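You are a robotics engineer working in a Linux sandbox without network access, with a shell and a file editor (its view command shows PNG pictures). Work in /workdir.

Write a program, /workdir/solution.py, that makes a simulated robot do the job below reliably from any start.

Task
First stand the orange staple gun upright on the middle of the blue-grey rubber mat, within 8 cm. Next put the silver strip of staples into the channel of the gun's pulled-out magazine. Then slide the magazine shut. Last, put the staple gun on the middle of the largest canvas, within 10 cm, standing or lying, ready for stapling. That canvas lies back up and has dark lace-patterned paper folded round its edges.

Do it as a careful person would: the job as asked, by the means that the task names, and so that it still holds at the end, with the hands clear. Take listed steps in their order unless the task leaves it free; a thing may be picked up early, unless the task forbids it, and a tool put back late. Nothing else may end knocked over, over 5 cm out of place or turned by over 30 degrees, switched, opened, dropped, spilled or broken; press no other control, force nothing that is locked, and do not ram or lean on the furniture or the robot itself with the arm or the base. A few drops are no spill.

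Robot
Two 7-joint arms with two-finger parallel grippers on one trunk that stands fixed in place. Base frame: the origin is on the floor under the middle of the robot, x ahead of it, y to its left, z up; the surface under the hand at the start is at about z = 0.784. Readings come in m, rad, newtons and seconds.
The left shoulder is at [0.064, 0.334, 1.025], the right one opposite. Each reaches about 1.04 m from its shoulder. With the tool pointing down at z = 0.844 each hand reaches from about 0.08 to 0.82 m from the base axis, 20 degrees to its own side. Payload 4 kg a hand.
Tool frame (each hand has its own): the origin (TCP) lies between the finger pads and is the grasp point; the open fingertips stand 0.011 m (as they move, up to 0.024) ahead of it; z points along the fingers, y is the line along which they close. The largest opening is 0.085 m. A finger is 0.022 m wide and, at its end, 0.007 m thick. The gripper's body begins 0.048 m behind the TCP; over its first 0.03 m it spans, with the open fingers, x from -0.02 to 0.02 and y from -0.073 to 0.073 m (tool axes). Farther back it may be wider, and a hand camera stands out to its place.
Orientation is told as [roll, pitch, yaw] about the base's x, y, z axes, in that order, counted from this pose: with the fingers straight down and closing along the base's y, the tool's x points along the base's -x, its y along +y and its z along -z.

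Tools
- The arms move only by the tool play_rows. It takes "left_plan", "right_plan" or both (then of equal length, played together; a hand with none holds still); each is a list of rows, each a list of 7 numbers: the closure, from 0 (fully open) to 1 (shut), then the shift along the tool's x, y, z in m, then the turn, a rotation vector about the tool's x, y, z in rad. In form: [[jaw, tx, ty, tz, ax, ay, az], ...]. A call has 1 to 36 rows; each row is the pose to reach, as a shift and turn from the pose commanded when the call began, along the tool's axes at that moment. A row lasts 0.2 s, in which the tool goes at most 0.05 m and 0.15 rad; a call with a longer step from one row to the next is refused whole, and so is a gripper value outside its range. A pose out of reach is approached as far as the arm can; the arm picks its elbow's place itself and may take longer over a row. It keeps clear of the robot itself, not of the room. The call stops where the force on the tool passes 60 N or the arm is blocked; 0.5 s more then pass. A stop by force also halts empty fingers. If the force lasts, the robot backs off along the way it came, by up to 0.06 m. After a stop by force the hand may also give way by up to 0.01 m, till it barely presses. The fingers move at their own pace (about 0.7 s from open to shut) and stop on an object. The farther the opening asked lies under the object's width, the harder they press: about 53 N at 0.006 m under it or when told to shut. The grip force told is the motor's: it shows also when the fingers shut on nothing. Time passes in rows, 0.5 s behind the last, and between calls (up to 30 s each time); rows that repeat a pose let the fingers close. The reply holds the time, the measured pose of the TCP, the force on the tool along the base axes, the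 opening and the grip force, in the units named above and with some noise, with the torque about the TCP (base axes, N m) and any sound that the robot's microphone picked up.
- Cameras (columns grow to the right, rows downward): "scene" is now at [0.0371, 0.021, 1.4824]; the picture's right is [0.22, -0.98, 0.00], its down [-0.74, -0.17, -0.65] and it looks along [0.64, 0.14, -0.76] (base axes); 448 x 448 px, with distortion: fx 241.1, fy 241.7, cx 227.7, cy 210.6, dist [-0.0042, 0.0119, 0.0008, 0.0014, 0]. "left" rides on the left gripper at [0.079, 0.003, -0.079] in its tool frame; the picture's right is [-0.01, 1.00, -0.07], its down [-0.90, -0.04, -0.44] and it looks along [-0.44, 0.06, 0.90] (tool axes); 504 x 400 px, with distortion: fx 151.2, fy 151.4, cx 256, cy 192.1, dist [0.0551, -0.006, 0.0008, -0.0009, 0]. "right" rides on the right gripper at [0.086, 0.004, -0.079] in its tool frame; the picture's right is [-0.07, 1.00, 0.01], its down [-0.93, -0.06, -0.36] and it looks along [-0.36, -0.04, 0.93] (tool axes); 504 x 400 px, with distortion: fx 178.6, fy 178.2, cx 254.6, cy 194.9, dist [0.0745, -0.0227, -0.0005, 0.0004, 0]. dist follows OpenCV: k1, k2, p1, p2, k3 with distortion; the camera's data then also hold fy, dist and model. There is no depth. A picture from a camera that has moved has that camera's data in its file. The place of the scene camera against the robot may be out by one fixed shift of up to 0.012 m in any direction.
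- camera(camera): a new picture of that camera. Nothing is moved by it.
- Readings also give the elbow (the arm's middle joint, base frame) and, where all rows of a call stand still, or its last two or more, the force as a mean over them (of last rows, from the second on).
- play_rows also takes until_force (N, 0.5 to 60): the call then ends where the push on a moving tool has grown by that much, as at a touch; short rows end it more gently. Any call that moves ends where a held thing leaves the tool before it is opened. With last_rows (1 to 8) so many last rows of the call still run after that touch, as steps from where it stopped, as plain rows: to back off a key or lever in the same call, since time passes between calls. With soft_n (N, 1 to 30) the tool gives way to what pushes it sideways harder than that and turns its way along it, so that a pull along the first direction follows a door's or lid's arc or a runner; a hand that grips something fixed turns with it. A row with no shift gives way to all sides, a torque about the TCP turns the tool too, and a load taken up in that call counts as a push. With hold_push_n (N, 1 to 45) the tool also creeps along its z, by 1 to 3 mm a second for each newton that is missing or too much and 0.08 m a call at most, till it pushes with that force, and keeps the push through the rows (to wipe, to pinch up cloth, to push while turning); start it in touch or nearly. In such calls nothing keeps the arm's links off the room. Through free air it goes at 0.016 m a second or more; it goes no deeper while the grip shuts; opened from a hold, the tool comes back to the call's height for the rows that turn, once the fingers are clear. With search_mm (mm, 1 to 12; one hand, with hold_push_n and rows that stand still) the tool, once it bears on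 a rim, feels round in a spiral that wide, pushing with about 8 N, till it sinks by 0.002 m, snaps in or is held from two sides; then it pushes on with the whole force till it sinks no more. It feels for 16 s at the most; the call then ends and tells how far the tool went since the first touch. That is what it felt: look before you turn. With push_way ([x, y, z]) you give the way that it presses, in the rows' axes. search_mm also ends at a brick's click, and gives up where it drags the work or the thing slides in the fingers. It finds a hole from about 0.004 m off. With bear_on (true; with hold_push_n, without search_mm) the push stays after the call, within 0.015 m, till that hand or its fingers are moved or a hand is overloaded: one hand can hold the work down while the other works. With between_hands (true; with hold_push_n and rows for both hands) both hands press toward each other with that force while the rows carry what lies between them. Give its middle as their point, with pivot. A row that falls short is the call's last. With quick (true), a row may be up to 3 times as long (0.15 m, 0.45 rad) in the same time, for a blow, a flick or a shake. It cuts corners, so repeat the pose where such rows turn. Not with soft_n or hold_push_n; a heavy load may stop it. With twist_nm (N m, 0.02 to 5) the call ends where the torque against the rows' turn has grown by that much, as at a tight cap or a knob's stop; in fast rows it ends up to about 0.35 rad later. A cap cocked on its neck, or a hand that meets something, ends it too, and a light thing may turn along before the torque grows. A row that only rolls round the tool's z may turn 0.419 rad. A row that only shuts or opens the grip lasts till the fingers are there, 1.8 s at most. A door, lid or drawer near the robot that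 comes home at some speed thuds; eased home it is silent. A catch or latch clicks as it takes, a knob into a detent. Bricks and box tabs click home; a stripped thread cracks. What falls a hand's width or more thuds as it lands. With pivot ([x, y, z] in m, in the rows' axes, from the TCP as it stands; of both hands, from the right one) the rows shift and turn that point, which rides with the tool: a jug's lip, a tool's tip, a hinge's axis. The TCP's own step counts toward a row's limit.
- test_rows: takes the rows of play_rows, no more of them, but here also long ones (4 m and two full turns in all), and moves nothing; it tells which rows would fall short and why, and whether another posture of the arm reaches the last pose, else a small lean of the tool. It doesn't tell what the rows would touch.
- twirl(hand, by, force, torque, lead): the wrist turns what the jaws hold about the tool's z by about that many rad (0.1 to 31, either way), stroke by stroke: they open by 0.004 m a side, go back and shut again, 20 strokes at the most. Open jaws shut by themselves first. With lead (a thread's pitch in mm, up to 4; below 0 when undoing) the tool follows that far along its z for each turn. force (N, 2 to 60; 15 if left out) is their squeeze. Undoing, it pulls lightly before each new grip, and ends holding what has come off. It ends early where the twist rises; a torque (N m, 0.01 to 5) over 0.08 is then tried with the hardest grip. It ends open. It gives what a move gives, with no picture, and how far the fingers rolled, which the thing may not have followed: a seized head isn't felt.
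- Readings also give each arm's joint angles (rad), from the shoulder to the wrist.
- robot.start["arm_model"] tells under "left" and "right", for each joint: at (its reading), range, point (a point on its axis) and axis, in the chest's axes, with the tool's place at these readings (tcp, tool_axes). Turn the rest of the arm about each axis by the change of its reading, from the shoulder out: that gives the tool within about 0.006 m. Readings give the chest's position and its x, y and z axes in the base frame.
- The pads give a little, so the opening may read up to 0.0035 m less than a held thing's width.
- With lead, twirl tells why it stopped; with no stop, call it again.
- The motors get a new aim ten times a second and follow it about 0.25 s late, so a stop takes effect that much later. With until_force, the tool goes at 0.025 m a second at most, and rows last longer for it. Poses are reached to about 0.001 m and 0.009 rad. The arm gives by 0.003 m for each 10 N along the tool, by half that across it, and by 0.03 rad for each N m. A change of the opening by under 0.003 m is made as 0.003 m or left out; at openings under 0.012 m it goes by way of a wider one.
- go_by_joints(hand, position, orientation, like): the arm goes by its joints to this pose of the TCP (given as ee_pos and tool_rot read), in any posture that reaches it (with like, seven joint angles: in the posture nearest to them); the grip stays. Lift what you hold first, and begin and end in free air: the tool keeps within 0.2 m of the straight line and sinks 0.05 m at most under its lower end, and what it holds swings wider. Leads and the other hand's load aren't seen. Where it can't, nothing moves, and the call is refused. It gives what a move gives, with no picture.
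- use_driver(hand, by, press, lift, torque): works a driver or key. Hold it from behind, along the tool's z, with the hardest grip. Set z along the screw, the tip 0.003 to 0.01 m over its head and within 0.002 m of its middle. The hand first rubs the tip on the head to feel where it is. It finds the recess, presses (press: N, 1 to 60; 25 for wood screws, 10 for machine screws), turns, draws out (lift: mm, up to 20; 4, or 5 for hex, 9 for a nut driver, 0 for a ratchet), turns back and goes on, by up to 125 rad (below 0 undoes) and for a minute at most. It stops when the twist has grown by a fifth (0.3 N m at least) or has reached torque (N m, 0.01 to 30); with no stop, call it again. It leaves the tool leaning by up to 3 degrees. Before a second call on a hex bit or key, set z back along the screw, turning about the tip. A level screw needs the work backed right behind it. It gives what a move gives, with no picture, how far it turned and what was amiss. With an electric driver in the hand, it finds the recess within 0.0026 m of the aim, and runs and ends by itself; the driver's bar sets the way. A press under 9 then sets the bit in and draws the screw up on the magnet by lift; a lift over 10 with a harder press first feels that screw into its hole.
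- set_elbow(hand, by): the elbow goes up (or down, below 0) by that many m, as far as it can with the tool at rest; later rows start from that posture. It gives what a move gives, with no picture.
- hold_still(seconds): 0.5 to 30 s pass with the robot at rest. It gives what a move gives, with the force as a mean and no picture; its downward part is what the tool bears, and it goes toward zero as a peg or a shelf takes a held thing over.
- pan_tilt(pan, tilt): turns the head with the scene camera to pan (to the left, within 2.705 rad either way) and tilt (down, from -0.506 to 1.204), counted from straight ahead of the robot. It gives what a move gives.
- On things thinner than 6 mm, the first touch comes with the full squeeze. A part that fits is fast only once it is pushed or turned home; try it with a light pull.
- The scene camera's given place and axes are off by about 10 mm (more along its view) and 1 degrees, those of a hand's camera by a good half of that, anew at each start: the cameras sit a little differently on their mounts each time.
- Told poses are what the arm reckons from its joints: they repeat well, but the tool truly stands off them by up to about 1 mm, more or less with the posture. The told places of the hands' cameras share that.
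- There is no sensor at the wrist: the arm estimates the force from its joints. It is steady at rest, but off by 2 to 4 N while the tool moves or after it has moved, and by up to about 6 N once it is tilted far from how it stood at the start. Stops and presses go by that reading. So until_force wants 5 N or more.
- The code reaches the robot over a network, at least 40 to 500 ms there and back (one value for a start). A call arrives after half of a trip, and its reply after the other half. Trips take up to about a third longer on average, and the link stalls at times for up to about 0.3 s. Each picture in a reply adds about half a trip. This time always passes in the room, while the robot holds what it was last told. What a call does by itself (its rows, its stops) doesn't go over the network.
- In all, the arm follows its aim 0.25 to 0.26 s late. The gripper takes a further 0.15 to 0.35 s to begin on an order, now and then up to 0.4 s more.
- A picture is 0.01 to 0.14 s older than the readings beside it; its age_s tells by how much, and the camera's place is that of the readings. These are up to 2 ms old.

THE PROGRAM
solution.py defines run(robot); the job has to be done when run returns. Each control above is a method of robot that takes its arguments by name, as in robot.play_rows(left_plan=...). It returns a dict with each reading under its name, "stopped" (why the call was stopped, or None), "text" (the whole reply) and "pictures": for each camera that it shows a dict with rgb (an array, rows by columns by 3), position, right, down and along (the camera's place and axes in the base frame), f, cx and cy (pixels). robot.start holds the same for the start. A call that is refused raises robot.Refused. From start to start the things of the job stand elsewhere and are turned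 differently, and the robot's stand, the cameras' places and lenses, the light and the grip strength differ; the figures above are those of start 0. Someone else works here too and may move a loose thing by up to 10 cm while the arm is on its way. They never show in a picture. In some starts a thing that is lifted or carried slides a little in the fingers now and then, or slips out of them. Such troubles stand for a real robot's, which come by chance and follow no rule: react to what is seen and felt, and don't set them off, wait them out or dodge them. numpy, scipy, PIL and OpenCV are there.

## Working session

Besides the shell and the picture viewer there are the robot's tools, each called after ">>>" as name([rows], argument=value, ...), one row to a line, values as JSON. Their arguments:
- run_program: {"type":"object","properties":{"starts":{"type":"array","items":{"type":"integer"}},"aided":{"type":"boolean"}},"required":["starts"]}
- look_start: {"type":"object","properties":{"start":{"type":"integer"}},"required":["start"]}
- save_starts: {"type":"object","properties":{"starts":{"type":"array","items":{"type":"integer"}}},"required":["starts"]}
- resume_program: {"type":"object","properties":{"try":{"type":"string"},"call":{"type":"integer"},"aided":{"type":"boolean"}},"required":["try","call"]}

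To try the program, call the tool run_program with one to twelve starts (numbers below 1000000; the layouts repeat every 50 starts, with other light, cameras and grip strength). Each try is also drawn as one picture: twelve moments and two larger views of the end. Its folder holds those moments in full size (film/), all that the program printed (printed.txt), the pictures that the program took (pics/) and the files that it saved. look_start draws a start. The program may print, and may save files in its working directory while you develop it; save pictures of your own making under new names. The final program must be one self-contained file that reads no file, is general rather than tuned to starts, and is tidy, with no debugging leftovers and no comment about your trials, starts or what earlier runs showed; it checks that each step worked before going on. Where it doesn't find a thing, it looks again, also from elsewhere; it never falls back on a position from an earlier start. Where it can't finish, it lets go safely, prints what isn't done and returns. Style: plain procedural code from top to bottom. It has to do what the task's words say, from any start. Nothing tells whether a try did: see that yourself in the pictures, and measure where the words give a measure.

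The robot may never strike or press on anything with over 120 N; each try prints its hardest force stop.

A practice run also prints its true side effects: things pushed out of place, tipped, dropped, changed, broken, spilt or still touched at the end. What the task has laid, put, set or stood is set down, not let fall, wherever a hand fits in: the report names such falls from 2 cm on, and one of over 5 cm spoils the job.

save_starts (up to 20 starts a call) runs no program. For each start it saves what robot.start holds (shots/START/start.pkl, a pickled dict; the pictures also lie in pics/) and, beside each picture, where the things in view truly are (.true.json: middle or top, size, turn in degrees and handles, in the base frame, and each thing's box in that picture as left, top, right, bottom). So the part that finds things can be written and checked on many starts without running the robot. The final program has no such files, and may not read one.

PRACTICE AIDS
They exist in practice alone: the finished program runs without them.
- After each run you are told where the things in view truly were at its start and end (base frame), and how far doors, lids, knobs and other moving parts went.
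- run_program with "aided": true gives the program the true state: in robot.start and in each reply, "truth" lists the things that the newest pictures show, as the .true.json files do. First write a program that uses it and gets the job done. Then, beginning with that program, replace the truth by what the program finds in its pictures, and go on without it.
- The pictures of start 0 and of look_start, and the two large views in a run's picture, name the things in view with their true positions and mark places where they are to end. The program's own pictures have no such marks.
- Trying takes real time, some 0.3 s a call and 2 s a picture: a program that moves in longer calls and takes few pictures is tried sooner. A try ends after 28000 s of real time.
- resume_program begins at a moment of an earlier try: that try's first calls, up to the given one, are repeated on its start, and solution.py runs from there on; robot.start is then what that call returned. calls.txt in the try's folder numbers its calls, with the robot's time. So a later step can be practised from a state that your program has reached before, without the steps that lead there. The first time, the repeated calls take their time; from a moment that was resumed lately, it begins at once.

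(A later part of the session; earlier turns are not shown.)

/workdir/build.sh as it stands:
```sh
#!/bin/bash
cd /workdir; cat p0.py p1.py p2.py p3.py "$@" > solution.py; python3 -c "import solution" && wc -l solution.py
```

View /workdir/v/a.png

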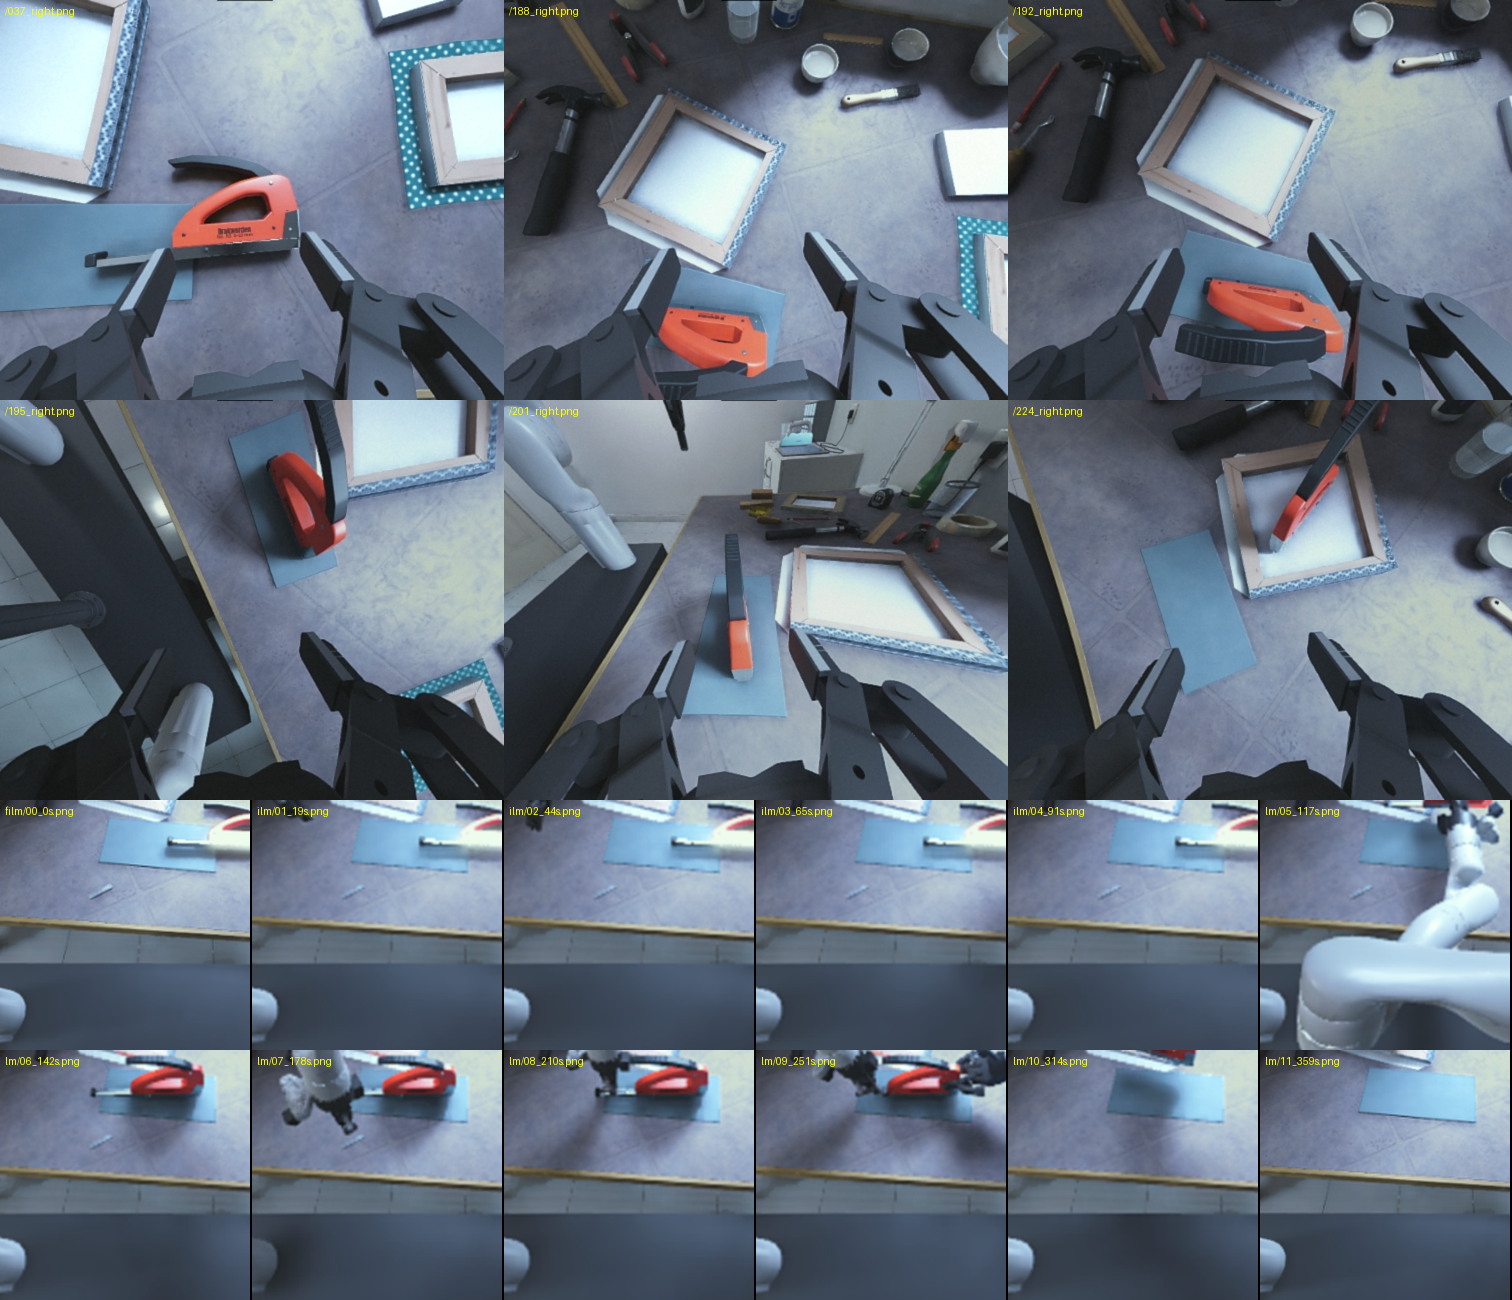

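```bash
cd /workdir && for d in runs/*; do s=${d##*start}; if [ $((10#$s % 50)) -eq 28 ]; then echo $d; grep -o "^ *[0-9]* pic\|large \[[^]]*\] [^ ]*" $d/printed.txt | grep -B1 large | grep -v '^--' | paste - - | awk '{k=$4$5$6$7; if(k!=p) print; p=k}' | head -12; fi; done; md5sum solution.py
```

```text
runs/063_start30828
   5 pic	large [0.747, 0.066, 0.796] 73.0/0
runs/071_start50478
26e74d73e3e341cb850a2e107ee98c69  solution.py
```

>>> run_program(starts=[51005,51057,51112,51166,51220,51274,51329,51381,51436,51489,51542,51597])

```text
start 51005: the program ran to its end; ended at 415 s after 256 calls; force stops 0; side effects: none; picture: runs/072_start51005/film.png
truly, at the start (base frame, m): staple gun middle [0.54, -0.257, 0.804], turned 163.0 degrees; iron rest top [0.397, -0.047, 0.795], turned 103.0 degrees; strip of staples middle [0.466, 0.155, 0.793], turned 171.0 degrees; staple channel top [0.488, -0.11, 0.807], turned 163.0 degrees; staple magazine middle [0.493, -0.093, 0.807], slid to 0.0949 (shut 0.0, open 0.095); large canvas middle [0.982, 0.049, 0.798], turned 93.0 degrees; staple gun lever middle [0.617, -0.254, 0.802], turned to -0.0 degrees (shut 0.0, open 27.0); silicone iron rest middle [0.397, -0.047, 0.792], turned 103.0 degrees
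truly, at the end (base frame, m): staple gun middle [0.956, 0.034, 0.85], turned -47.0 degrees; iron rest top [0.397, -0.048, 0.795], turned 103.0 degrees; strip of staples middle [12.748, -31.25, -99.987], turned -180.0 degrees; staple channel top [0.993, 0.069, 0.794], turned -47.0 degrees; staple magazine middle [1.006, 0.08, 0.798], slid to 0.0 (shut 0.0, open 0.095); large canvas middle [0.982, 0.05, 0.798], turned 93.0 degrees; staple box middle [0.61, 0.555, 0.799], turned -112.0 degrees; staple lifter middle [0.664, 0.456, 0.8], turned -10.0 degrees; silicone iron rest middle [0.397, -0.048, 0.792], turned 103.0 degrees; pine offcut middle [0.581, 0.712, 0.799], turned -26.0 degrees
truly, parts that move: staple magazine slides from 0 (shut) to 95 (open) mm: 94.9 at the start, 0 to 95 on the way, 0 at the end; staple gun lever turns from 0 (shut) to 27 (open) degrees: -0 at the start, -0 to -0 on the way, -0 at the end
Setback while putting the gun on the canvas: the right hand lost its hold

start 51057: the program ran to its end; ended at 377 s after 226 calls; force stops 0; side effects: none; picture: runs/072_start51057/film.png
truly, at the start (base frame, m): staple gun middle [0.517, -0.197, 0.804], turned -160.0 degrees; iron rest top [0.476, 0.124, 0.795], turned 42.0 degrees; strip of staples middle [0.366, 0.399, 0.794], turned 85.0 degrees; staple channel top [0.462, -0.051, 0.804], turned -160.0 degrees; staple magazine middle [0.466, -0.034, 0.804], slid to 0.095 (shut 0.0, open 0.095); large canvas middle [0.875, 0.018, 0.798], turned 91.0 degrees; staple gun lever middle [0.594, -0.192, 0.803], turned to -0.0 degrees (shut 0.0, open 27.0); silicone iron rest middle [0.476, 0.124, 0.793], turned 42.0 degrees; staple lifter middle [0.628, 0.516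, 0.801], turned -6.0 degrees; claw hammer middle [0.686, 0.401, 0.804], turned -26.0 degrees; staple box middle [0.565, 0.602, 0.8], turned -81.0 degrees
truly, at the end (base frame, m): staple gun middle [0.865, 0.021, 0.851], turned -46.0 degrees; iron rest top [0.476, 0.124, 0.795], turned 42.0 degrees; strip of staples middle [13.406, -30.914, -99.986], turned 179.0 degrees; staple channel top [0.902, 0.057, 0.794], turned -46.0 degrees; staple magazine middle [0.914, 0.068, 0.799], slid to 0.0 (shut 0.0, open 0.095); large canvas middle [0.875, 0.018, 0.798], turned 91.0 degrees; staple box middle [0.565, 0.602, 0.8], turned -81.0 degrees; staple lifter middle [0.628, 0.516, 0.801], turned -6.0 degrees; pine offcut middle [0.53, 0.761, 0.8], turned 2.0 degrees; small canvas middle [0.659, -0.608, 0.799], turned -86.0 degrees; teal dotted cotton middle [0.659, -0.609, 0.79], its own corners [[0.514, -0.479, 0.79], [0.53, -0.749, 0.79], [0.801, -0.736, 0.79], [0.785, -0.466, 0.791]], 100% lying open
truly, parts that move: staple magazine slides from 0 (shut) to 95 (open) mm: 95 at the start, -0 to 95 on the way, 0 at the end; staple gun lever turns from 0 (shut) to 27 (open) degrees: -0 at the start, -0 to -0 on the way, -0 at the end

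start 51112: the program ran to its end; ended at 330 s after 188 calls; force stops 0; side effects: none; picture: runs/072_start51112/film.png
truly, at the start (base frame, m): staple gun middle [0.491, -0.3, 0.796], turned -166.0 degrees; iron rest top [0.409, 0.108, 0.788], turned 73.0 degrees; strip of staples middle [0.467, 0.325, 0.786], turned -131.0 degrees; staple channel top [0.453, -0.148, 0.796], turned -166.0 degrees; staple magazine middle [0.459, -0.132, 0.796], slid to 0.095 (shut 0.0, open 0.095); large canvas middle [0.849, -0.058, 0.791], turned -116.0 degrees; silicone iron rest middle [0.409, 0.108, 0.785], turned 73.0 degrees; staple lifter middle [0.686, 0.397, 0.793], turned -16.0 degrees; staple gun lever middle [0.568, -0.303, 0.796], turned to -0.0 degrees (shut 0.0, open 27.0); claw hammer middle [0.766, 0.258, 0.796], turned 5.0 degrees; staple box middle [0.629, 0.506, 0.792], turned -137.0 degrees
truly, at the end (base frame, m): staple gun middle [0.846, -0.065, 0.843], turned -71.0 degrees; iron rest top [0.409, 0.108, 0.788], turned 73.0 degrees; strip of staples middle [9.899, -32.255, -99.994], turned 179.0 degrees; staple channel top [0.895, -0.049, 0.787], turned -71.0 degrees; staple magazine middle [0.911, -0.043, 0.791], slid to 0.0 (shut 0.0, open 0.095); large canvas middle [0.849, -0.058, 0.791], turned -116.0 degrees; staple box middle [0.629, 0.506, 0.792], turned -137.0 degrees; staple lifter middle [0.686, 0.397, 0.793], turned -16.0 degrees; pine offcut middle [0.652, 0.64, 0.792], turned -6.0 degrees
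truly, parts that move: staple magazine slides from 0 (shut) to 95 (open) mm: 95 at the start, 0 to 95 on the way, 0 at the end; staple gun lever turns from 0 (shut) to 27 (open) degrees: -0 at the start, -0 to -0 on the way, -0 at the end

start 51166: the program ran to its end; ended at 538 s after 351 calls; force stops 0; side effects: none; picture: runs/072_start51166/film.png
truly, at the start (base frame, m): staple gun middle [0.534, -0.229, 0.791], turned -162.0 degrees; iron rest top [0.377, 0.171, 0.782], turned 17.0 degrees; strip of staples middle [0.458, 0.445, 0.781], turned 77.0 degrees; staple channel top [0.484, -0.081, 0.791], turned -162.0 degrees; staple magazine middle [0.49, -0.064, 0.791], slid to 0.095 (shut 0.0, open 0.095); large canvas middle [0.819, -0.072, 0.785], turned 90.0 degrees; silicone iron rest middle [0.377, 0.171, 0.78], turned 17.0 degrees; staple gun lever middle [0.611, -0.227, 0.79], turned to -0.0 degrees (shut 0.0, open 27.0); staple lifter middle [0.675, 0.485, 0.788], turned 10.0 degrees; claw hammer middle [0.752, 0.316, 0.791], turned -38.0 degrees; staple box middle [0.604, 0.568, 0.787], turned -96.0 degrees
truly, at the end (base frame, m): staple gun middle [0.805, -0.073, 0.837], turned -45.0 degrees; iron rest top [0.377, 0.171, 0.782], turned 17.0 degrees; strip of staples middle [12.347, -31.375, -99.999], turned 179.0 degrees; staple channel top [0.842, -0.037, 0.781], turned -45.0 degrees; staple magazine middle [0.854, -0.025, 0.786], slid to 0.0 (shut 0.0, open 0.095); large canvas middle [0.819, -0.072, 0.785], turned 90.0 degrees; staple box middle [0.604, 0.568, 0.787], turned -96.0 degrees; staple lifter middle [0.675, 0.485, 0.788], turned 10.0 degrees; silicone iron rest middle [0.377, 0.171, 0.78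], turned 17.0 degrees; pine offcut middle [0.626, 0.743, 0.787], turned -20.0 degrees
truly, parts that move: staple magazine slides from 0 (shut) to 95 (open) mm: 95 at the start, -0 to 95 on the way, 0 at the end; staple gun lever turns from 0 (shut) to 27 (open) degrees: -0 at the start, -0 to -0 on the way, -0 at the end
Setback while loading the strip: the left hand lost its hold

start 51220: the program ran to its end; ended at 445 s after 224 calls; force stops 0; side effects: none; picture: runs/072_start51220/film.png
truly, at the start (base frame, m): staple gun middle [0.513, -0.282, 0.797], turned 160.0 degrees; iron rest top [0.396, -0.034, 0.787], turned 76.0 degrees; strip of staples middle [0.413, 0.287, 0.786], turned -170.0 degrees; staple channel top [0.468, -0.132, 0.8], turned 160.0 degrees; staple magazine middle [0.474, -0.116, 0.8], slid to 0.0948 (shut 0.0, open 0.095); large canvas middle [0.845, -0.04, 0.79], turned 92.0 degrees; staple gun lever middle [0.59, -0.282, 0.795], turned to -0.0 degrees (shut 0.0, open 27.0); silicone iron rest middle [0.396, -0.034, 0.785], turned 76.0 degrees
truly, at the end (base frame, m): staple gun middle [0.834, -0.039, 0.843], turned -44.0 degrees; iron rest top [0.394, -0.036, 0.787], turned 76.0 degrees; strip of staples middle [11.284, -31.804, -99.994], turned 179.0 degrees; staple channel top [0.869, -0.002, 0.786], turned -44.0 degrees; staple magazine middle [0.881, 0.01, 0.791], slid to 0.0 (shut 0.0, open 0.095); large canvas middle [0.845, -0.04, 0.79], turned 92.0 degrees; pine offcut middle [0.577, 0.684, 0.792], turned -45.0 degrees; staple box middle [0.624, 0.522, 0.792], turned -61.0 degrees; silicone iron rest middle [0.394, -0.036, 0.785], turned 76.0 degrees; staple lifter middle [0.675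, 0.423, 0.793], turned -10.0 degrees
truly, parts that move: staple magazine slides from 0 (shut) to 95 (open) mm: 94.8 at the start, -0 to 95 on the way, 0 at the end; staple gun lever turns from 0 (shut) to 27 (open) degrees: -0 at the start, -0 to -0 on the way, -0 at the end

start 51274: the program ran to its end; ended at 399 s after 199 calls; force stops 0; side effects: none; picture: runs/072_start51274/film.png
truly, at the start (base frame, m): staple gun middle [0.481, -0.322, 0.8], turned -164.0 degrees; iron rest top [0.374, 0.02, 0.792], turned 81.0 degrees; strip of staples middle [0.472, 0.337, 0.79], turned -5.0 degrees; staple channel top [0.437, -0.172, 0.8], turned -164.0 degrees; staple magazine middle [0.443, -0.155, 0.8], slid to 0.095 (shut 0.0, open 0.095); large canvas middle [0.704, -0.049, 0.795], turned 176.0 degrees; silicone iron rest middle [0.374, 0.02, 0.789], turned 81.0 degrees; staple gun lever middle [0.558, -0.323, 0.8], turned to -0.0 degrees (shut 0.0, open 27.0); black lace paper middle [0.702, -0.051, 0.791], its own corners [[0.85, 0.093, 0.803], [0.562, 0.104, 0.808], [0.54, -0.191, 0.786], [0.828, -0.211, 0.805]], 86% lying open; staple lifter middle [0.641, 0.379, 0.797], turned -7.0 degrees
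truly, at the end (base frame, m): staple gun middle [0.69, -0.051, 0.847], turned -50.0 degrees; iron rest top [0.374, 0.021, 0.792], turned 81.0 degrees; strip of staples middle [11.064, -31.908, -99.99], turned 0.0 degrees; staple channel top [0.73, -0.018, 0.791], turned -50.0 degrees; staple magazine middle [0.743, -0.008, 0.795], slid to 0.0 (shut 0.0, open 0.095); large canvas middle [0.705, -0.049, 0.795], turned 176.0 degrees; staple box middle [0.589, 0.49, 0.796], turned -129.0 degrees; pine offcut middle [0.607, 0.593, 0.796], turned -1.0 degrees; staple lifter middle [0.641, 0.379, 0.797], turned -7.0 degrees; staple gun lever middle [0.695, -0.047, 0.924], turned to -0.0 degrees (shut 0.0, open 27.0); silicone iron rest middle [0.374, 0.021, 0.789], turned 81.0 degrees; sanding block middle [0.645, 0.731, 0.801], turned -7.0 degrees
truly, parts that move: staple magazine slides from 0 (shut) to 95 (open) mm: 95 at the start, 0 to 95 on the way, 0 at the end; staple gun lever turns from 0 (shut) to 27 (open) degrees: -0 at the start, -0 to -0 on the way, -0 at the end

start 51329: the program ran to its end; ended at 1329 s after 834 calls; force stops 0; side effects: frame was pushed out of place; lace paper was pushed out of place; picture: runs/072_start51329/film.png
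truly, at the start (base frame, m): staple gun middle [0.574, -0.244, 0.79], turned 168.0 degrees; iron rest top [0.395, -0.041, 0.781], turned -88.0 degrees; strip of staples middle [0.346, 0.085, 0.779], turned -99.0 degrees; staple channel top [0.509, -0.102, 0.793], turned 168.0 degrees; staple magazine middle [0.512, -0.085, 0.793], slid to 0.0949 (shut 0.0, open 0.095); large canvas middle [0.768, 0.074, 0.784], turned -162.0 degrees; silicone iron rest middle [0.395, -0.041, 0.778], turned -88.0 degrees; staple gun lever middle [0.651, -0.233, 0.788], turned to -0.0 degrees (shut 0.0, open 27.0)
truly, at the end (base frame, m): staple gun middle [0.394, -0.066, 0.841], turned 0.0 degrees; iron rest top [0.395, -0.041, 0.781], turned -88.0 degrees; strip of staples middle [0.344, 0.082, 0.779], turned -109.0 degrees; staple channel top [0.394, 0.08, 0.784], turned 0.0 degrees; staple magazine middle [0.394, 0.097, 0.789], slid to 0.095 (shut 0.0, open 0.095); large canvas middle [0.795, 0.137, 0.784], turned 173.0 degrees; staple gun lever middle [0.394, -0.06, 0.917], turned to -0.0 degrees (shut 0.0, open 27.0); staple box middle [0.57, 0.575, 0.785], turned -142.0 degrees; staple lifter middle [0.633, 0.484, 0.786], turned 17.0 degrees; pine offcut middle [0.544, 0.7, 0.785], turned 30.0 degrees; silicone iron rest middle [0.395, -0.041, 0.778], turned -88.0 degrees; sanding block middle [0.57, 0.813, 0.79], turned -1.0 degrees
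truly, parts that move: staple magazine slides from 0 (shut) to 95 (open) mm: 94.9 at the start, 89.8 to 95 on the way, 95 at the end; staple gun lever turns from 0 (shut) to 27 (open) degrees: -0 at the start, -0 to -0 on the way, -0 at the end
Setback while loading the strip: the strip lies too close to the gun
Setback while loading the strip: the strip lies too close to the gun
Setback while loading the strip: the left hand shut on nothing
Setback while loading the strip: the left hand shut on nothing
Setback while loading the strip: the left hand shut on nothing
Setback while loading the strip: the left hand shut on nothing
Setback while loading the strip: the left hand shut on nothing
Setback while loading the strip: the left hand shut on nothing
Setback while loading the strip: the left hand fell short
Setback while loading the strip: the left hand fell short
Setback while loading the strip: the left hand fell short
Setback while loading the strip: the left hand fell short
Setback while loading the strip: the left hand fell short
Setback while loading the strip: the left hand fell short
Not done: loading the strip, shutting the magazine, putting the gun on the canvas

start 51381: the program ran to its end; ended at 349 s after 188 calls; force stops 0; side effects: none; picture: runs/072_start51381/film.png
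truly, at the start (base frame, m): staple gun middle [0.529, -0.282, 0.785], turned -159.0 degrees; iron rest top [0.407, -0.007, 0.776], turned -17.0 degrees; strip of staples middle [0.478, 0.311, 0.775], turned -149.0 degrees; staple channel top [0.472, -0.136, 0.785], turned -159.0 degrees; staple magazine middle [0.476, -0.119, 0.785], slid to 0.095 (shut 0.0, open 0.095); large canvas middle [0.855, -0.074, 0.779], turned -176.0 degrees; staple gun lever middle [0.606, -0.275, 0.784], turned to -0.0 degrees (shut 0.0, open 27.0); silicone iron rest middle [0.407, -0.007, 0.774], turned -17.0 degrees
truly, at the end (base frame, m): staple gun middle [0.852, -0.078, 0.832], turned -47.0 degrees; iron rest top [0.407, -0.004, 0.776], turned -17.0 degrees; strip of staples middle [13.971, -30.761, -100.005], turned 180.0 degrees; staple channel top [0.89, -0.043, 0.775], turned -47.0 degrees; staple magazine middle [0.902, -0.032, 0.78], slid to 0.0 (shut 0.0, open 0.095); large canvas middle [0.855, -0.074, 0.779], turned -176.0 degrees; staple box middle [0.58, 0.526, 0.781], turned -56.0 degrees; staple lifter middle [0.626, 0.427, 0.782], turned -2.0 degrees; pine offcut middle [0.587, 0.663, 0.781], turned 29.0 degrees; silicone iron rest middle [0.407, -0.004, 0.774], turned -17.0 degrees; sanding block middle [0.585, 0.774, 0.786], turned -4.0 degrees
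truly, parts that move: staple magazine slides from 0 (shut) to 95 (open) mm: 95 at the start, -0 to 95 on the way, 0 at the end; staple gun lever turns from 0 (shut) to 27 (open) degrees: -0 at the start, -0 to -0 on the way, -0 at the end

start 51436: the program ran to its end; ended at 326 s after 185 calls; force stops 0; side effects: none; picture: runs/072_start51436/film.png
truly, at the start (base frame, m): staple gun middle [0.498, -0.275, 0.803], turned 161.0 degrees; iron rest top [0.364, 0.016, 0.793], turned 30.0 degrees; strip of staples middle [0.507, 0.219, 0.792], turned 28.0 degrees; staple channel top [0.451, -0.125, 0.806], turned 161.0 degrees; staple magazine middle [0.456, -0.109, 0.806], slid to 0.0949 (shut 0.0, open 0.095); large canvas middle [0.737, -0.005, 0.796], turned 173.0 degrees; silicone iron rest middle [0.364, 0.016, 0.791], turned 30.0 degrees; staple gun lever middle [0.575, -0.273, 0.801], turned to -0.0 degrees (shut 0.0, open 27.0); black lace paper middle [0.735, -0.007, 0.792], its own corners [[0.89, 0.129, 0.805], [0.604, 0.156, 0.81], [0.566, -0.138, 0.788], [0.852, -0.174, 0.807]], 86% lying open
truly, at the end (base frame, m): staple gun middle [0.726, -0.012, 0.849], turned -54.0 degrees; iron rest top [0.364, 0.016, 0.793], turned 30.0 degrees; strip of staples middle [11.709, -31.642, -99.988], turned 0.0 degrees; staple channel top [0.767, 0.018, 0.792], turned -54.0 degrees; staple magazine middle [0.781, 0.028, 0.797], slid to 0.0 (shut 0.0, open 0.095); large canvas middle [0.737, -0.005, 0.796], turned 173.0 degrees; staple box middle [0.582, 0.533, 0.798], turned -134.0 degrees; staple lifter middle [0.646, 0.424, 0.799], turned -15.0 degrees; pine offcut middle [0.575, 0.698, 0.798], turned -18.0 degrees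; silicone iron rest middle [0.364, 0.016, 0.791], turned 30.0 degrees; sanding block middle [0.627, 0.774, 0.803], turned -9.0 degrees
truly, parts that move: staple magazine slides from 0 (shut) to 95 (open) mm: 94.9 at the start, 0 to 95 on the way, 0 at the end; staple gun lever turns from 0 (shut) to 27 (open) degrees: -0 at the start, -0 to -0 on the way, -0 at the end

start 51489: the program ran to its end; ended at 322 s after 192 calls; force stops 0; side effects: none; picture: runs/072_start51489/film.png
truly, at the start (base frame, m): staple gun middle [0.586, -0.347, 0.792], turned -153.0 degrees; iron rest top [0.405, -0.041, 0.783], turned -175.0 degrees; strip of staples middle [0.322, 0.334, 0.782], turned 149.0 degrees; staple channel top [0.514, -0.208, 0.792], turned -153.0 degrees; staple magazine middle [0.517, -0.19, 0.792], slid to 0.095 (shut 0.0, open 0.095); large canvas middle [0.872, 0.027, 0.786], turned -163.0 degrees; staple lifter middle [0.618, 0.376, 0.789], turned 0.0 degrees; silicone iron rest middle [0.405, -0.041, 0.781], turned -175.0 degrees; staple gun lever middle [0.661, -0.333, 0.792], turned to -0.0 degrees (shut 0.0, open 27.0); claw hammer middle [0.713, 0.233, 0.792], turned 18.0 degrees; staple box middle [0.555, 0.456, 0.788], turned -103.0 degrees
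truly, at the end (base frame, m): staple gun middle [0.865, 0.023, 0.839], turned -41.0 degrees; iron rest top [0.405, -0.041, 0.783], turned -175.0 degrees; strip of staples middle [16.885, -29.398, -99.998], turned 180.0 degrees; staple channel top [0.898, 0.062, 0.783], turned -41.0 degrees; staple magazine middle [0.909, 0.075, 0.787], slid to 0.0 (shut 0.0, open 0.095); large canvas middle [0.872, 0.027, 0.786], turned -163.0 degrees; pine offcut middle [0.537, 0.592, 0.788], turned 43.0 degrees; staple box middle [0.555, 0.456, 0.788], turned -103.0 degrees; sanding block middle [0.539, 0.709, 0.793], turned 1.0 degrees; staple lifter middle [0.618, 0.376, 0.789], turned 0.0 degrees; silicone iron rest middle [0.405, -0.041, 0.781], turned -175.0 degrees
truly, parts that move: staple magazine slides from 0 (shut) to 95 (open) mm: 95 at the start, -0 to 95 on the way, 0 at the end; staple gun lever turns from 0 (shut) to 27 (open) degrees: -0 at the start, -0 to -0 on the way, -0 at the end

start 51542: the program ran to its end; ended at 527 s after 291 calls; force stops 0; side effects: none; picture: runs/072_start51542/film.png
truly, at the start (base frame, m): staple gun middle [0.529, -0.15, 0.786], turned -155.0 degrees; iron rest top [0.321, 0.054, 0.777], turned -164.0 degrees; strip of staples middle [0.34, 0.5, 0.776], turned 143.0 degrees; staple channel top [0.462, -0.009, 0.786], turned -155.0 degrees; staple magazine middle [0.465, 0.008, 0.785], slid to 0.095 (shut 0.0, open 0.095); large canvas middle [0.798, 0.182, 0.78], turned 179.0 degrees; staple gun lever middle [0.605, -0.138, 0.785], turned to -0.0 degrees (shut 0.0, open 27.0); silicone iron rest middle [0.321, 0.054, 0.775], turned -164.0 degrees; staple lifter middle [0.582, 0.571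, 0.783], turned -2.0 degrees
truly, at the end (base frame, m): staple gun middle [0.785, 0.172, 0.832], turned -45.0 degrees; iron rest top [0.319, 0.039, 0.777], turned -165.0 degrees; strip of staples middle [16.009, -29.646, -100.004], turned -170.0 degrees; staple channel top [0.821, 0.208, 0.776], turned -45.0 degrees; staple magazine middle [0.833, 0.22, 0.781], slid to 0.0 (shut 0.0, open 0.095); large canvas middle [0.798, 0.182, 0.78], turned 179.0 degrees; staple lifter middle [0.582, 0.571, 0.783], turned -2.0 degrees; staple box middle [0.526, 0.656, 0.782], turned -77.0 degrees; pine offcut middle [0.485, 0.803, 0.782], turned 44.0 degrees; small canvas middle [0.706, -0.548, 0.78], turned -82.0 degrees; teal dotted cotton middle [0.707, -0.548, 0.772], its own corners [[0.551, -0.432, 0.772], [0.59, -0.7, 0.772], [0.859, -0.663, 0.772], [0.82, -0.395, 0.772]], 100% lying open
truly, parts that move: staple magazine slides from 0 (shut) to 95 (open) mm: 95 at the start, -0 to 95 on the way, 0 at the end; staple gun lever turns from 0 (shut) to 27 (open) degrees: -0 at the start, -0 to -0 on the way, -0 at the end
Setback while standing the gun on the mat: the right hand lost its hold

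start 51597: the program ran to its end; ended at 641 s after 332 calls; force stops 0; side effects: none; picture: runs/072_start51597/film.png
truly, at the start (base frame, m): staple gun middle [0.512, -0.271, 0.801], turned 152.0 degrees; iron rest top [0.455, -0.046, 0.789], turned -8.0 degrees; strip of staples middle [0.361, 0.126, 0.788], turned -62.0 degrees; staple channel top [0.468, -0.122, 0.81], turned 152.0 degrees; staple magazine middle [0.474, -0.105, 0.81], slid to 0.095 (shut 0.0, open 0.095); large canvas middle [0.817, -0.035, 0.792], turned -122.0 degrees; staple gun lever middle [0.589, -0.272, 0.796], turned to -0.0 degrees (shut 0.0, open 27.0); silicone iron rest middle [0.455, -0.046, 0.787], turned -8.0 degrees
truly, at the end (base frame, m): staple gun middle [0.807, -0.049, 0.845], turned -79.0 degrees; iron rest top [0.455, -0.046, 0.789], turned -8.0 degrees; strip of staples middle [11.126, -31.846, -99.992], turned 0.0 degrees; staple magazine middle [0.874, -0.036, 0.793], slid to 0.0 (shut 0.0, open 0.095); large canvas middle [0.817, -0.035, 0.792], turned -122.0 degrees; silicone iron rest middle [0.455, -0.046, 0.787], turned -8.0 degrees; staple box middle [0.631, 0.535, 0.794], turned -62.0 degrees; staple lifter middle [0.672, 0.429, 0.795], turned -18.0 degrees; pine offcut middle [0.604, 0.67, 0.794], turned 9.0 degrees
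truly, parts that move: staple magazine slides from 0 (shut) to 95 (open) mm: 95 at the start, 0 to 95 on the way, 0 at the end; staple gun lever turns from 0 (shut) to 27 (open) degrees: -0 at the start, -0 to -0 on the way, -0 at the end
Setback while standing the gun on the mat: the right hand fell short
Setback while loading the strip: the left hand lost its hold
```

View /workdir/runs/072_start51329/film.png

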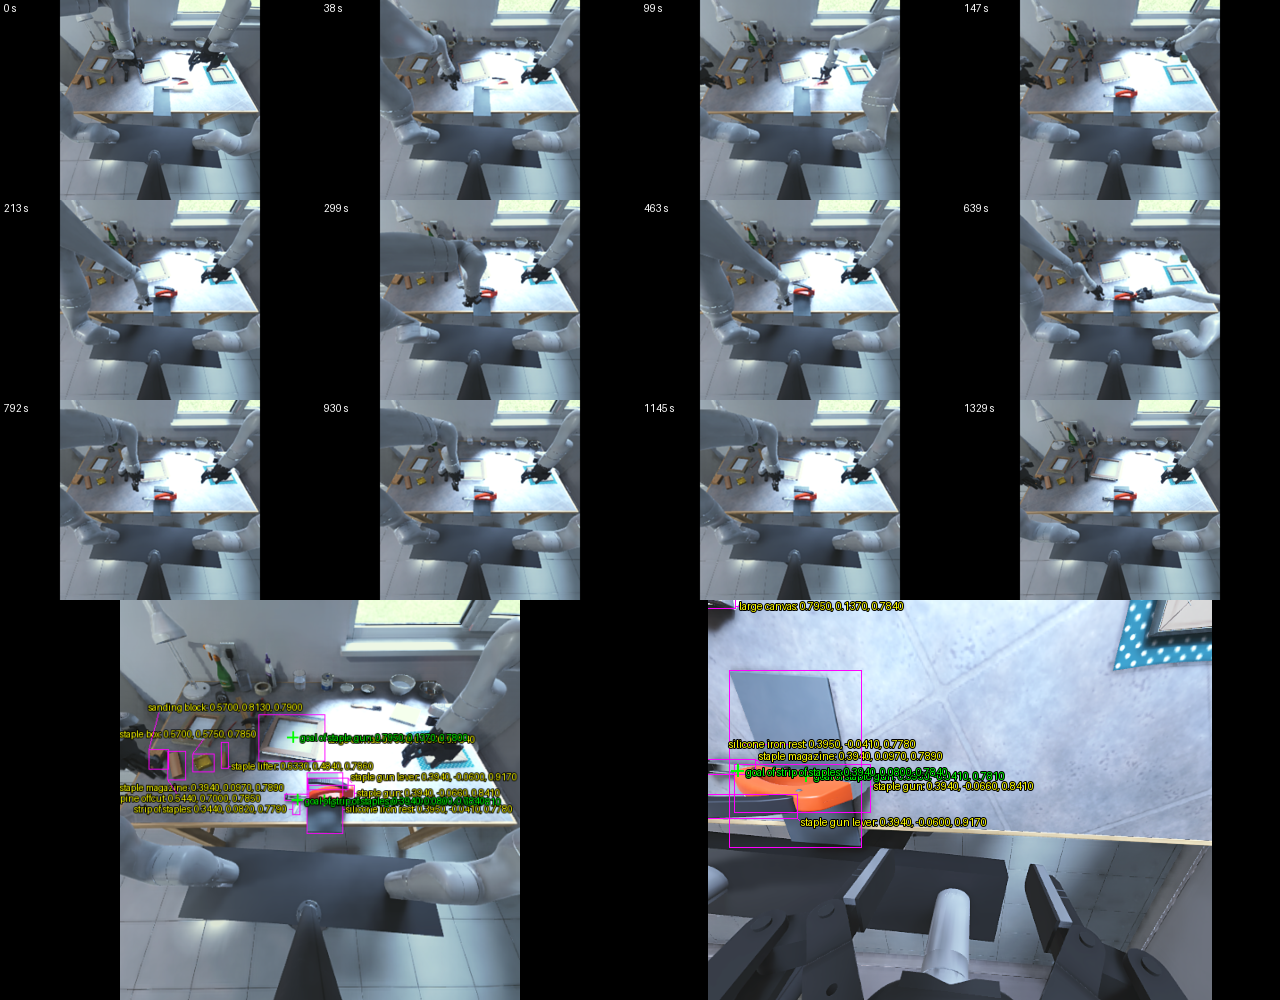

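```bash
cd /workdir && ./build.sh dbg.py; cat lg.sh; cat sm.sh; tail -15 dbg.py
```

```text
1426 solution.py
#!/bin/bash
# lg.sh run from to : compact log between call numbers
awk -v a=$2 -v b=$3 '/^   [0-9]+ /{n=$1} n>=a && n<=b' /workdir/runs/$1/printed.txt | sed 's/ silic.*large/ large/; s/strip \[[^]]*\] [^ ]*//; s/play_r //; s/stopped in row/row/; s/ (right hand)//; s/ (left hand)//' | grep -v -E "^> .* (None|view|True|False) [0-9.]*s$" | cut -c1-${4:-190}
#!/bin/bash
# summary of runs
for d in $(ls -d /workdir/runs/$1_* | sort -t t -k3 -n); do echo "== $(basename $d)"; grep -E "^(Setback|While|Not done|END|Traceback|REFUSED|[A-Za-z]*Error)" $d/printed.txt | cut -c1-220; done
    if SPY.stack[-1] != 'fit_resting_gun': print('> fit', SPY.stack[-1], _f(r), 'guess', _f(a[1]))
    return r
_frg = fit_resting_gun
def fit_resting_gun(view, guess):
    if SPY.stack[-1] != 'search_gun': return _frg(view, guess)
    import io, contextlib
    with contextlib.redirect_stdout(io.StringIO()): return _frg(view, guess)
_run = run
def run(robot):
    global SPY
    SPY = Spy(robot); pickle.dump(robot.start, open('start.pkl', 'wb'))
    try: _run(SPY)
    except Exception: print(traceback.format_exc())
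    print('END t', SPY.last['time_s'], 'calls', SPY.n)
    print(' ' * 2600)
```

>>> run_program(starts=[51329,51597,51542], aided=true)

```text
start 51329: the program ran to its end; ended at 1418 s after 903 calls; force stops 0; side effects: none; picture: runs/073_start51329/film.png
truly, at the start (base frame, m): staple gun middle [0.574, -0.244, 0.79], turned 168.0 degrees; iron rest top [0.395, -0.041, 0.781], turned -88.0 degrees; strip of staples middle [0.346, 0.085, 0.779], turned -99.0 degrees; staple channel top [0.509, -0.102, 0.793], turned 168.0 degrees; staple magazine middle [0.512, -0.085, 0.793], slid to 0.0949 (shut 0.0, open 0.095); large canvas middle [0.768, 0.074, 0.784], turned -162.0 degrees; silicone iron rest middle [0.395, -0.041, 0.778], turned -88.0 degrees; staple gun lever middle [0.651, -0.233, 0.788], turned to -0.0 degrees (shut 0.0, open 27.0)
truly, at the end (base frame, m): staple gun middle [0.442, -0.053, 0.841], turned -5.0 degrees; iron rest top [0.395, -0.041, 0.781], turned -88.0 degrees; strip of staples middle [0.332, 0.1, 0.779], turned -107.0 degrees; staple channel top [0.454, 0.091, 0.784], turned -5.0 degrees; staple magazine middle [0.456, 0.108, 0.789], slid to 0.0927 (shut 0.0, open 0.095); large canvas middle [0.768, 0.074, 0.784], turned -162.0 degrees; staple gun lever middle [0.443, -0.047, 0.917], turned to -0.0 degrees (shut 0.0, open 27.0); staple box middle [0.57, 0.575, 0.785], turned -142.0 degrees; staple lifter middle [0.633, 0.484, 0.786], turned 17.0 degrees; pine offcut middle [0.544, 0.7, 0.785], turned 30.0 degrees; silicone iron rest middle [0.395, -0.041, 0.778], turned -88.0 degrees; sanding block middle [0.57, 0.813, 0.79], turned -1.0 degrees
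truly, parts that move: staple magazine slides from 0 (shut) to 95 (open) mm: 94.9 at the start, 92.7 to 95 on the way, 92.7 at the end; staple gun lever turns from 0 (shut) to 27 (open) degrees: -0 at the start, -0 to -0 on the way, -0 at the end

start 51597: the program ran to its end; ended at 393 s after 188 calls; force stops 0; side effects: none; picture: runs/073_start51597/film.png
truly, at the start (base frame, m): staple gun middle [0.512, -0.271, 0.801], turned 152.0 degrees; iron rest top [0.455, -0.046, 0.789], turned -8.0 degrees; strip of staples middle [0.361, 0.126, 0.788], turned -62.0 degrees; staple channel top [0.468, -0.122, 0.81], turned 152.0 degrees; staple magazine middle [0.474, -0.105, 0.81], slid to 0.095 (shut 0.0, open 0.095); large canvas middle [0.817, -0.035, 0.792], turned -122.0 degrees; staple gun lever middle [0.589, -0.272, 0.796], turned to -0.0 degrees (shut 0.0, open 27.0); silicone iron rest middle [0.455, -0.046, 0.787], turned -8.0 degrees
truly, at the end (base frame, m): staple gun middle [0.805, -0.048, 0.845], turned -79.0 degrees; iron rest top [0.455, -0.046, 0.789], turned -8.0 degrees; strip of staples middle [11.126, -31.846, -99.992], turned 1.0 degrees; staple magazine middle [0.872, -0.035, 0.793], slid to 0.0 (shut 0.0, open 0.095); large canvas middle [0.817, -0.035, 0.792], turned -122.0 degrees; silicone iron rest middle [0.455, -0.046, 0.787], turned -8.0 degrees; staple box middle [0.631, 0.535, 0.794], turned -62.0 degrees; staple lifter middle [0.672, 0.429, 0.795], turned -18.0 degrees; pine offcut middle [0.604, 0.67, 0.794], turned 9.0 degrees
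truly, parts that move: staple magazine slides from 0 (shut) to 95 (open) mm: 95 at the start, 0 to 95 on the way, 0 at the end; staple gun lever turns from 0 (shut) to 27 (open) degrees: -0 at the start, -0 to -0 on the way, -0 at the end

start 51542: the program ran to its end; ended at 481 s after 281 calls; force stops 0; side effects: none; picture: runs/073_start51542/film.png
truly, at the start (base frame, m): staple gun middle [0.529, -0.15, 0.786], turned -155.0 degrees; iron rest top [0.321, 0.054, 0.777], turned -164.0 degrees; strip of staples middle [0.34, 0.5, 0.776], turned 143.0 degrees; staple channel top [0.462, -0.009, 0.786], turned -155.0 degrees; staple magazine middle [0.465, 0.008, 0.785], slid to 0.095 (shut 0.0, open 0.095); large canvas middle [0.798, 0.182, 0.78], turned 179.0 degrees; staple gun lever middle [0.605, -0.138, 0.785], turned to -0.0 degrees (shut 0.0, open 27.0); silicone iron rest middle [0.321, 0.054, 0.775], turned -164.0 degrees; staple lifter middle [0.582, 0.571, 0.783], turned -2.0 degrees
truly, at the end (base frame, m): staple gun middle [0.787, 0.174, 0.832], turned -44.0 degrees; iron rest top [0.315, 0.055, 0.777], turned -164.0 degrees; strip of staples middle [16.009, -29.646, -100.004], turned -171.0 degrees; staple channel top [0.823, 0.21, 0.776], turned -44.0 degrees; staple magazine middle [0.835, 0.222, 0.781], slid to 0.0 (shut 0.0, open 0.095); large canvas middle [0.798, 0.182, 0.78], turned 179.0 degrees; staple lifter middle [0.582, 0.571, 0.783], turned -2.0 degrees; staple box middle [0.526, 0.656, 0.782], turned -77.0 degrees; pine offcut middle [0.485, 0.803, 0.782], turned 44.0 degrees; small canvas middle [0.706, -0.548, 0.78], turned -82.0 degrees; teal dotted cotton middle [0.707, -0.548, 0.772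], its own corners [[0.551, -0.432, 0.772], [0.59, -0.7, 0.772], [0.859, -0.663, 0.772], [0.82, -0.395, 0.772]], 100% lying open
truly, parts that move: staple magazine slides from 0 (shut) to 95 (open) mm: 95 at the start, -0 to 95 on the way, 0 at the end; staple gun lever turns from 0 (shut) to 27 (open) degrees: -0 at the start, -0 to -0 on the way, -0 at the end
```

```bash
cd /workdir && ./sm.sh 073; grep -n -E "find_strips|place_on_mat|hover_over|Setback|calibrate" runs/073_start51329/printed.txt | cut -c1-330 | head -70
```

```text
== 073_start51329
Setback while loading the strip: the strip lies too close to the gun
Setback while loading the strip: the strip lies too close to the gun
Setback while loading the strip: the strip lies too close to the gun
Setback while loading the strip: the left hand shut on nothing
Setback while loading the strip: the left hand shut on nothing
Setback while loading the strip: the left hand shut on nothing
Setback while loading the strip: the left hand shut on nothing
Setback while loading the strip: the left hand shut on nothing
Setback while loading the strip: the left hand shut on nothing
Setback while loading the strip: the left hand shut on nothing
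Setback while loading the strip: the left hand shut on nothing
Setback while loading the strip: the left hand shut on nothing
Setback while loading the strip: the left hand shut on nothing
Setback while loading the strip: the left hand shut on nothing
Not done: loading the strip, shutting the magazine, putting the gun on the canvas
END t 1418.1 calls 903
== 073_start51542
Setback while putting the gun on the canvas: the right hand lost its hold
END t 481.1 calls 281
== 073_start51597
END t 392.7 calls 188
15:> survey/calibrate ([-0.0013  0.0026 -0.0003 -0.0065  0.0101 -0.0001] 0.7755 1132) 1.7s
28:> survey/calibrate ([-0.0008  0.0008 -0.0019  0.0022 -0.0063  0.0103] 0.7757 699) 1.3s
32:> do_job/find_strips (([0.3452 0.0844 0.7836] 3.0020 1.1008) ([0.3716 0.0592 0.7836] 1.6755 0.4608) ([ 0.5168 -0.0512  0.7836] 0.0698 0.4484) ([0.59   0.3244 0.7836] 1.3963 0.3199) ([0.7448 0.2176 0.7836] 0.4189 0.3049) ([ 0.5768 -0.0392  0.7836] 0.2793 0.2728) ([0.26   0.0232 0.7836] 0.5585 0.2394) ([0.2372 0.3472 0.7836] 0.
42:> do_job/place_on_mat ([ 0.424  -0.064   0.7816] rpy[ 0.  0. 90.]) 0.2s
113:> hover_over_strip/find_strips (([0.3332 0.0876 0.7836] 2.9671 0.7858)) 2.8s
119:> hover_over_strip/find_strips (([0.3292 0.0876 0.7836] 2.8623 0.4781)) 2.7s
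120:> find_strip/hover_over_strip True 5.7s
151:> hover_over_strip/find_strips (([0.3316 0.086  0.7836] 2.7925 0.5230)) 2.8s
157:> hover_over_strip/find_strips (([0.3124 0.0668 0.7836] 1.4312 0.5165)) 2.8s
158:> find_strip/hover_over_strip False 5.7s
176:> find_strip/find_strips (([0.3448 0.0824 0.7836] 2.8623 0.7668) ([0.256  0.0284 0.7836] 0.7679 0.4350) ([0.238  0.1448 0.7836] 0.0698 0.3585) ([0.2356 0.1796 0.7836] 0.0698 0.3107) ([0.2392 0.0812 0.7836] 0.0000 0.2918) ([0.4048 0.134  0.7836] 2.5831 0.2689) ([0.214  0.0128 0.7836] 0.0000 0.2636) ([0.2956 0.032  0.7836] 2.7
183:> hover_over_strip/find_strips (([0.3336 0.0856 0.7836] 2.8274 0.6169)) 2.6s
189:> hover_over_strip/find_strips (([0.3144 0.0664 0.7836] 1.5359 0.5222)) 2.6s
190:> find_strip/hover_over_strip False 5.4s
198:> hover_over_strip/find_strips (([0.2552 0.0356 0.7836] 0.1396 0.5613)) 2.6s
199:> find_strip/hover_over_strip False 2.6s
207:> hover_over_strip/find_strips (([0.4032 0.1348 0.7836] 2.5133 0.4822)) 2.6s
208:Setback while loading the strip: the strip lies too close to the gun
224:> do_job/place_on_mat ([ 0.384  -0.074   0.7816] rpy[  0.   0. 100.]) 0.2s
272:> hover_over_strip/find_strips (([0.4144 0.1308 0.7836] 0.9774 0.0092)) 2.6s
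273:> find_strip/hover_over_strip False 2.7s
290:> find_strip/find_strips (([0.3432 0.0916 0.7836] 2.9322 0.6116) ([0.5244 0.0316 0.7836] 0.2094 0.2876) ([0.2712 0.0364 0.7836] 0.1396 0.2806) ([0.306  0.094  0.7836] 0.1396 0.2735) ([0.3876 0.0592 0.7836] 2.1642 0.2480) ([0.45   0.1552 0.7836] 2.3038 0.2007) ([0.4608 0.0364 0.7836] 0.4189 0.1829) ([0.33   0.124  0.7836] 1.2
297:> hover_over_strip/find_strips (([0.344  0.0908 0.7836] 2.8623 0.7918)) 2.6s
298:Setback while loading the strip: the strip lies too close to the gun
314:> do_job/place_on_mat ([ 0.414  -0.074   0.7816] rpy[ 0.  0. 90.]) 0.2s
363:> hover_over_strip/find_strips (([0.3288 0.0948 0.7836] 2.8972 0.7172)) 2.7s
369:> hover_over_strip/find_strips (([0.3288 0.0948 0.7836] 2.8274 0.3823)) 2.8s
370:> find_strip/hover_over_strip False 5.7s
388:> find_strip/find_strips (([0.342  0.09   0.7836] 2.8623 0.7049) ([0.2364 0.1752 0.7836] 0.0698 0.4488) ([0.2556 0.0288 0.7836] 0.8378 0.3512) ([0.3972 0.1224 0.7836] 2.5133 0.3220) ([0.2256 0.0096 0.7836] 0.8378 0.3132) ([0.2376 0.0864 0.7836] 0.0000 0.2823) ([0.3612 0.0588 0.7836] 1.4661 0.2810) ([0.234  0.21   0.7836] 0.2
395:> hover_over_strip/find_strips (([0.3292 0.0948 0.7836] 2.8274 0.6537)) 2.7s
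401:> hover_over_strip/find_strips (([0.3308 0.094  0.7836] 2.8274 0.3660)) 2.7s
402:> find_strip/hover_over_strip False 5.5s
410:> hover_over_strip/find_strips (([0.254  0.0376 0.7836] 0.1396 0.7272)) 2.7s
411:> find_strip/hover_over_strip False 2.8s
420:> hover_over_strip/find_strips (([0.3996 0.1176 0.7836] 2.3387 0.5411)) 2.6s
421:Setback while loading the strip: the strip lies too close to the gun
437:> do_job/place_on_mat ([ 0.444  -0.054   0.7816] rpy[ 0.  0. 85.]) 0.2s
485:> hover_over_strip/find_strips (([0.3812 0.1    0.7836] 0.6981 0.0922)) 2.7s
486:> find_strip/hover_over_strip False 2.8s
503:> find_strip/find_strips (([0.3432 0.09   0.7836] 2.8623 1.1648) ([0.3624 0.06   0.7836] 1.3963 0.5376) ([0.2604 0.0384 0.7836] 0.1396 0.4568) ([0.4452 0.1428 0.7836] 2.3736 0.3158) ([0.5076 0.0468 0.7836] 3.0718 0.3070) ([0.5376 0.0228 0.7836] 1.4661 0.2947) ([0.4788 0.0036 0.7836] 1.6057 0.2804) ([0.45   0.0516 0.7836] 2.4
510:> hover_over_strip/find_strips (([0.3248 0.0956 0.7836] 2.8972 0.6333)) 2.7s
516:> hover_over_strip/find_strips (([0.3272 0.0956 0.7836] 2.8623 0.3998)) 2.6s
517:> find_strip/hover_over_strip False 5.5s
526:> hover_over_strip/find_strips (([0.3608 0.0624 0.7836] 1.4312 0.5896)) 2.6s
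532:> hover_over_strip/find_strips (([0.3624 0.0632 0.7836] 1.3614 0.9336)) 2.7s
533:> find_strip/hover_over_strip True 5.5s
549:Setback while loading the strip: the left hand shut on nothing
587:> hover_over_strip/find_strips (([0.3568 0.0656 0.7836] 1.5010 0.5933)) 2.8s
593:> hover_over_strip/find_strips (([0.3584 0.0632 0.7836] 1.4312 0.8615)) 2.7s
594:> find_strip/hover_over_strip True 5.6s
609:Setback while loading the strip: the left hand shut on nothing
647:> hover_over_strip/find_strips (([0.364  0.0632 0.7836] 1.4312 0.5667)) 2.8s
653:> hover_over_strip/find_strips (([0.3648 0.064  0.7836] 1.4312 0.8815)) 2.7s
654:> find_strip/hover_over_strip True 5.6s
662:Setback while loading the strip: the left hand shut on nothing
700:> hover_over_strip/find_strips (([0.36   0.0664 0.7836] 1.5010 0.5929)) 2.8s
706:> hover_over_strip/find_strips (([0.36   0.068  0.7836] 1.5010 0.8214)) 2.8s
707:> find_strip/hover_over_strip True 5.7s
719:Setback while loading the strip: the left hand shut on nothing
757:> hover_over_strip/find_strips (([0.3552 0.0672 0.7836] 1.5708 0.4892)) 2.7s
763:> hover_over_strip/find_strips (([0.3552 0.0688 0.7836] 1.5708 0.7599)) 2.7s
764:> find_strip/hover_over_strip True 5.5s
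776:Setback while loading the strip: the left hand shut on nothing
814:> hover_over_strip/find_strips (([0.3552 0.0672 0.7836] 1.5708 0.4512)) 2.6s
820:> hover_over_strip/find_strips (([0.356  0.0688 0.7836] 1.5708 0.6845)) 2.6s
821:> find_strip/hover_over_strip True 5.3s
832:Setback while loading the strip: the left hand shut on nothing
870:> hover_over_strip/find_strips (([0.3552 0.0672 0.7836] 1.5359 0.4989)) 2.7s
876:> hover_over_strip/find_strips (([0.3552 0.0688 0.7836] 1.5708 0.6820)) 2.6s
877:> find_strip/hover_over_strip True 5.5s
```

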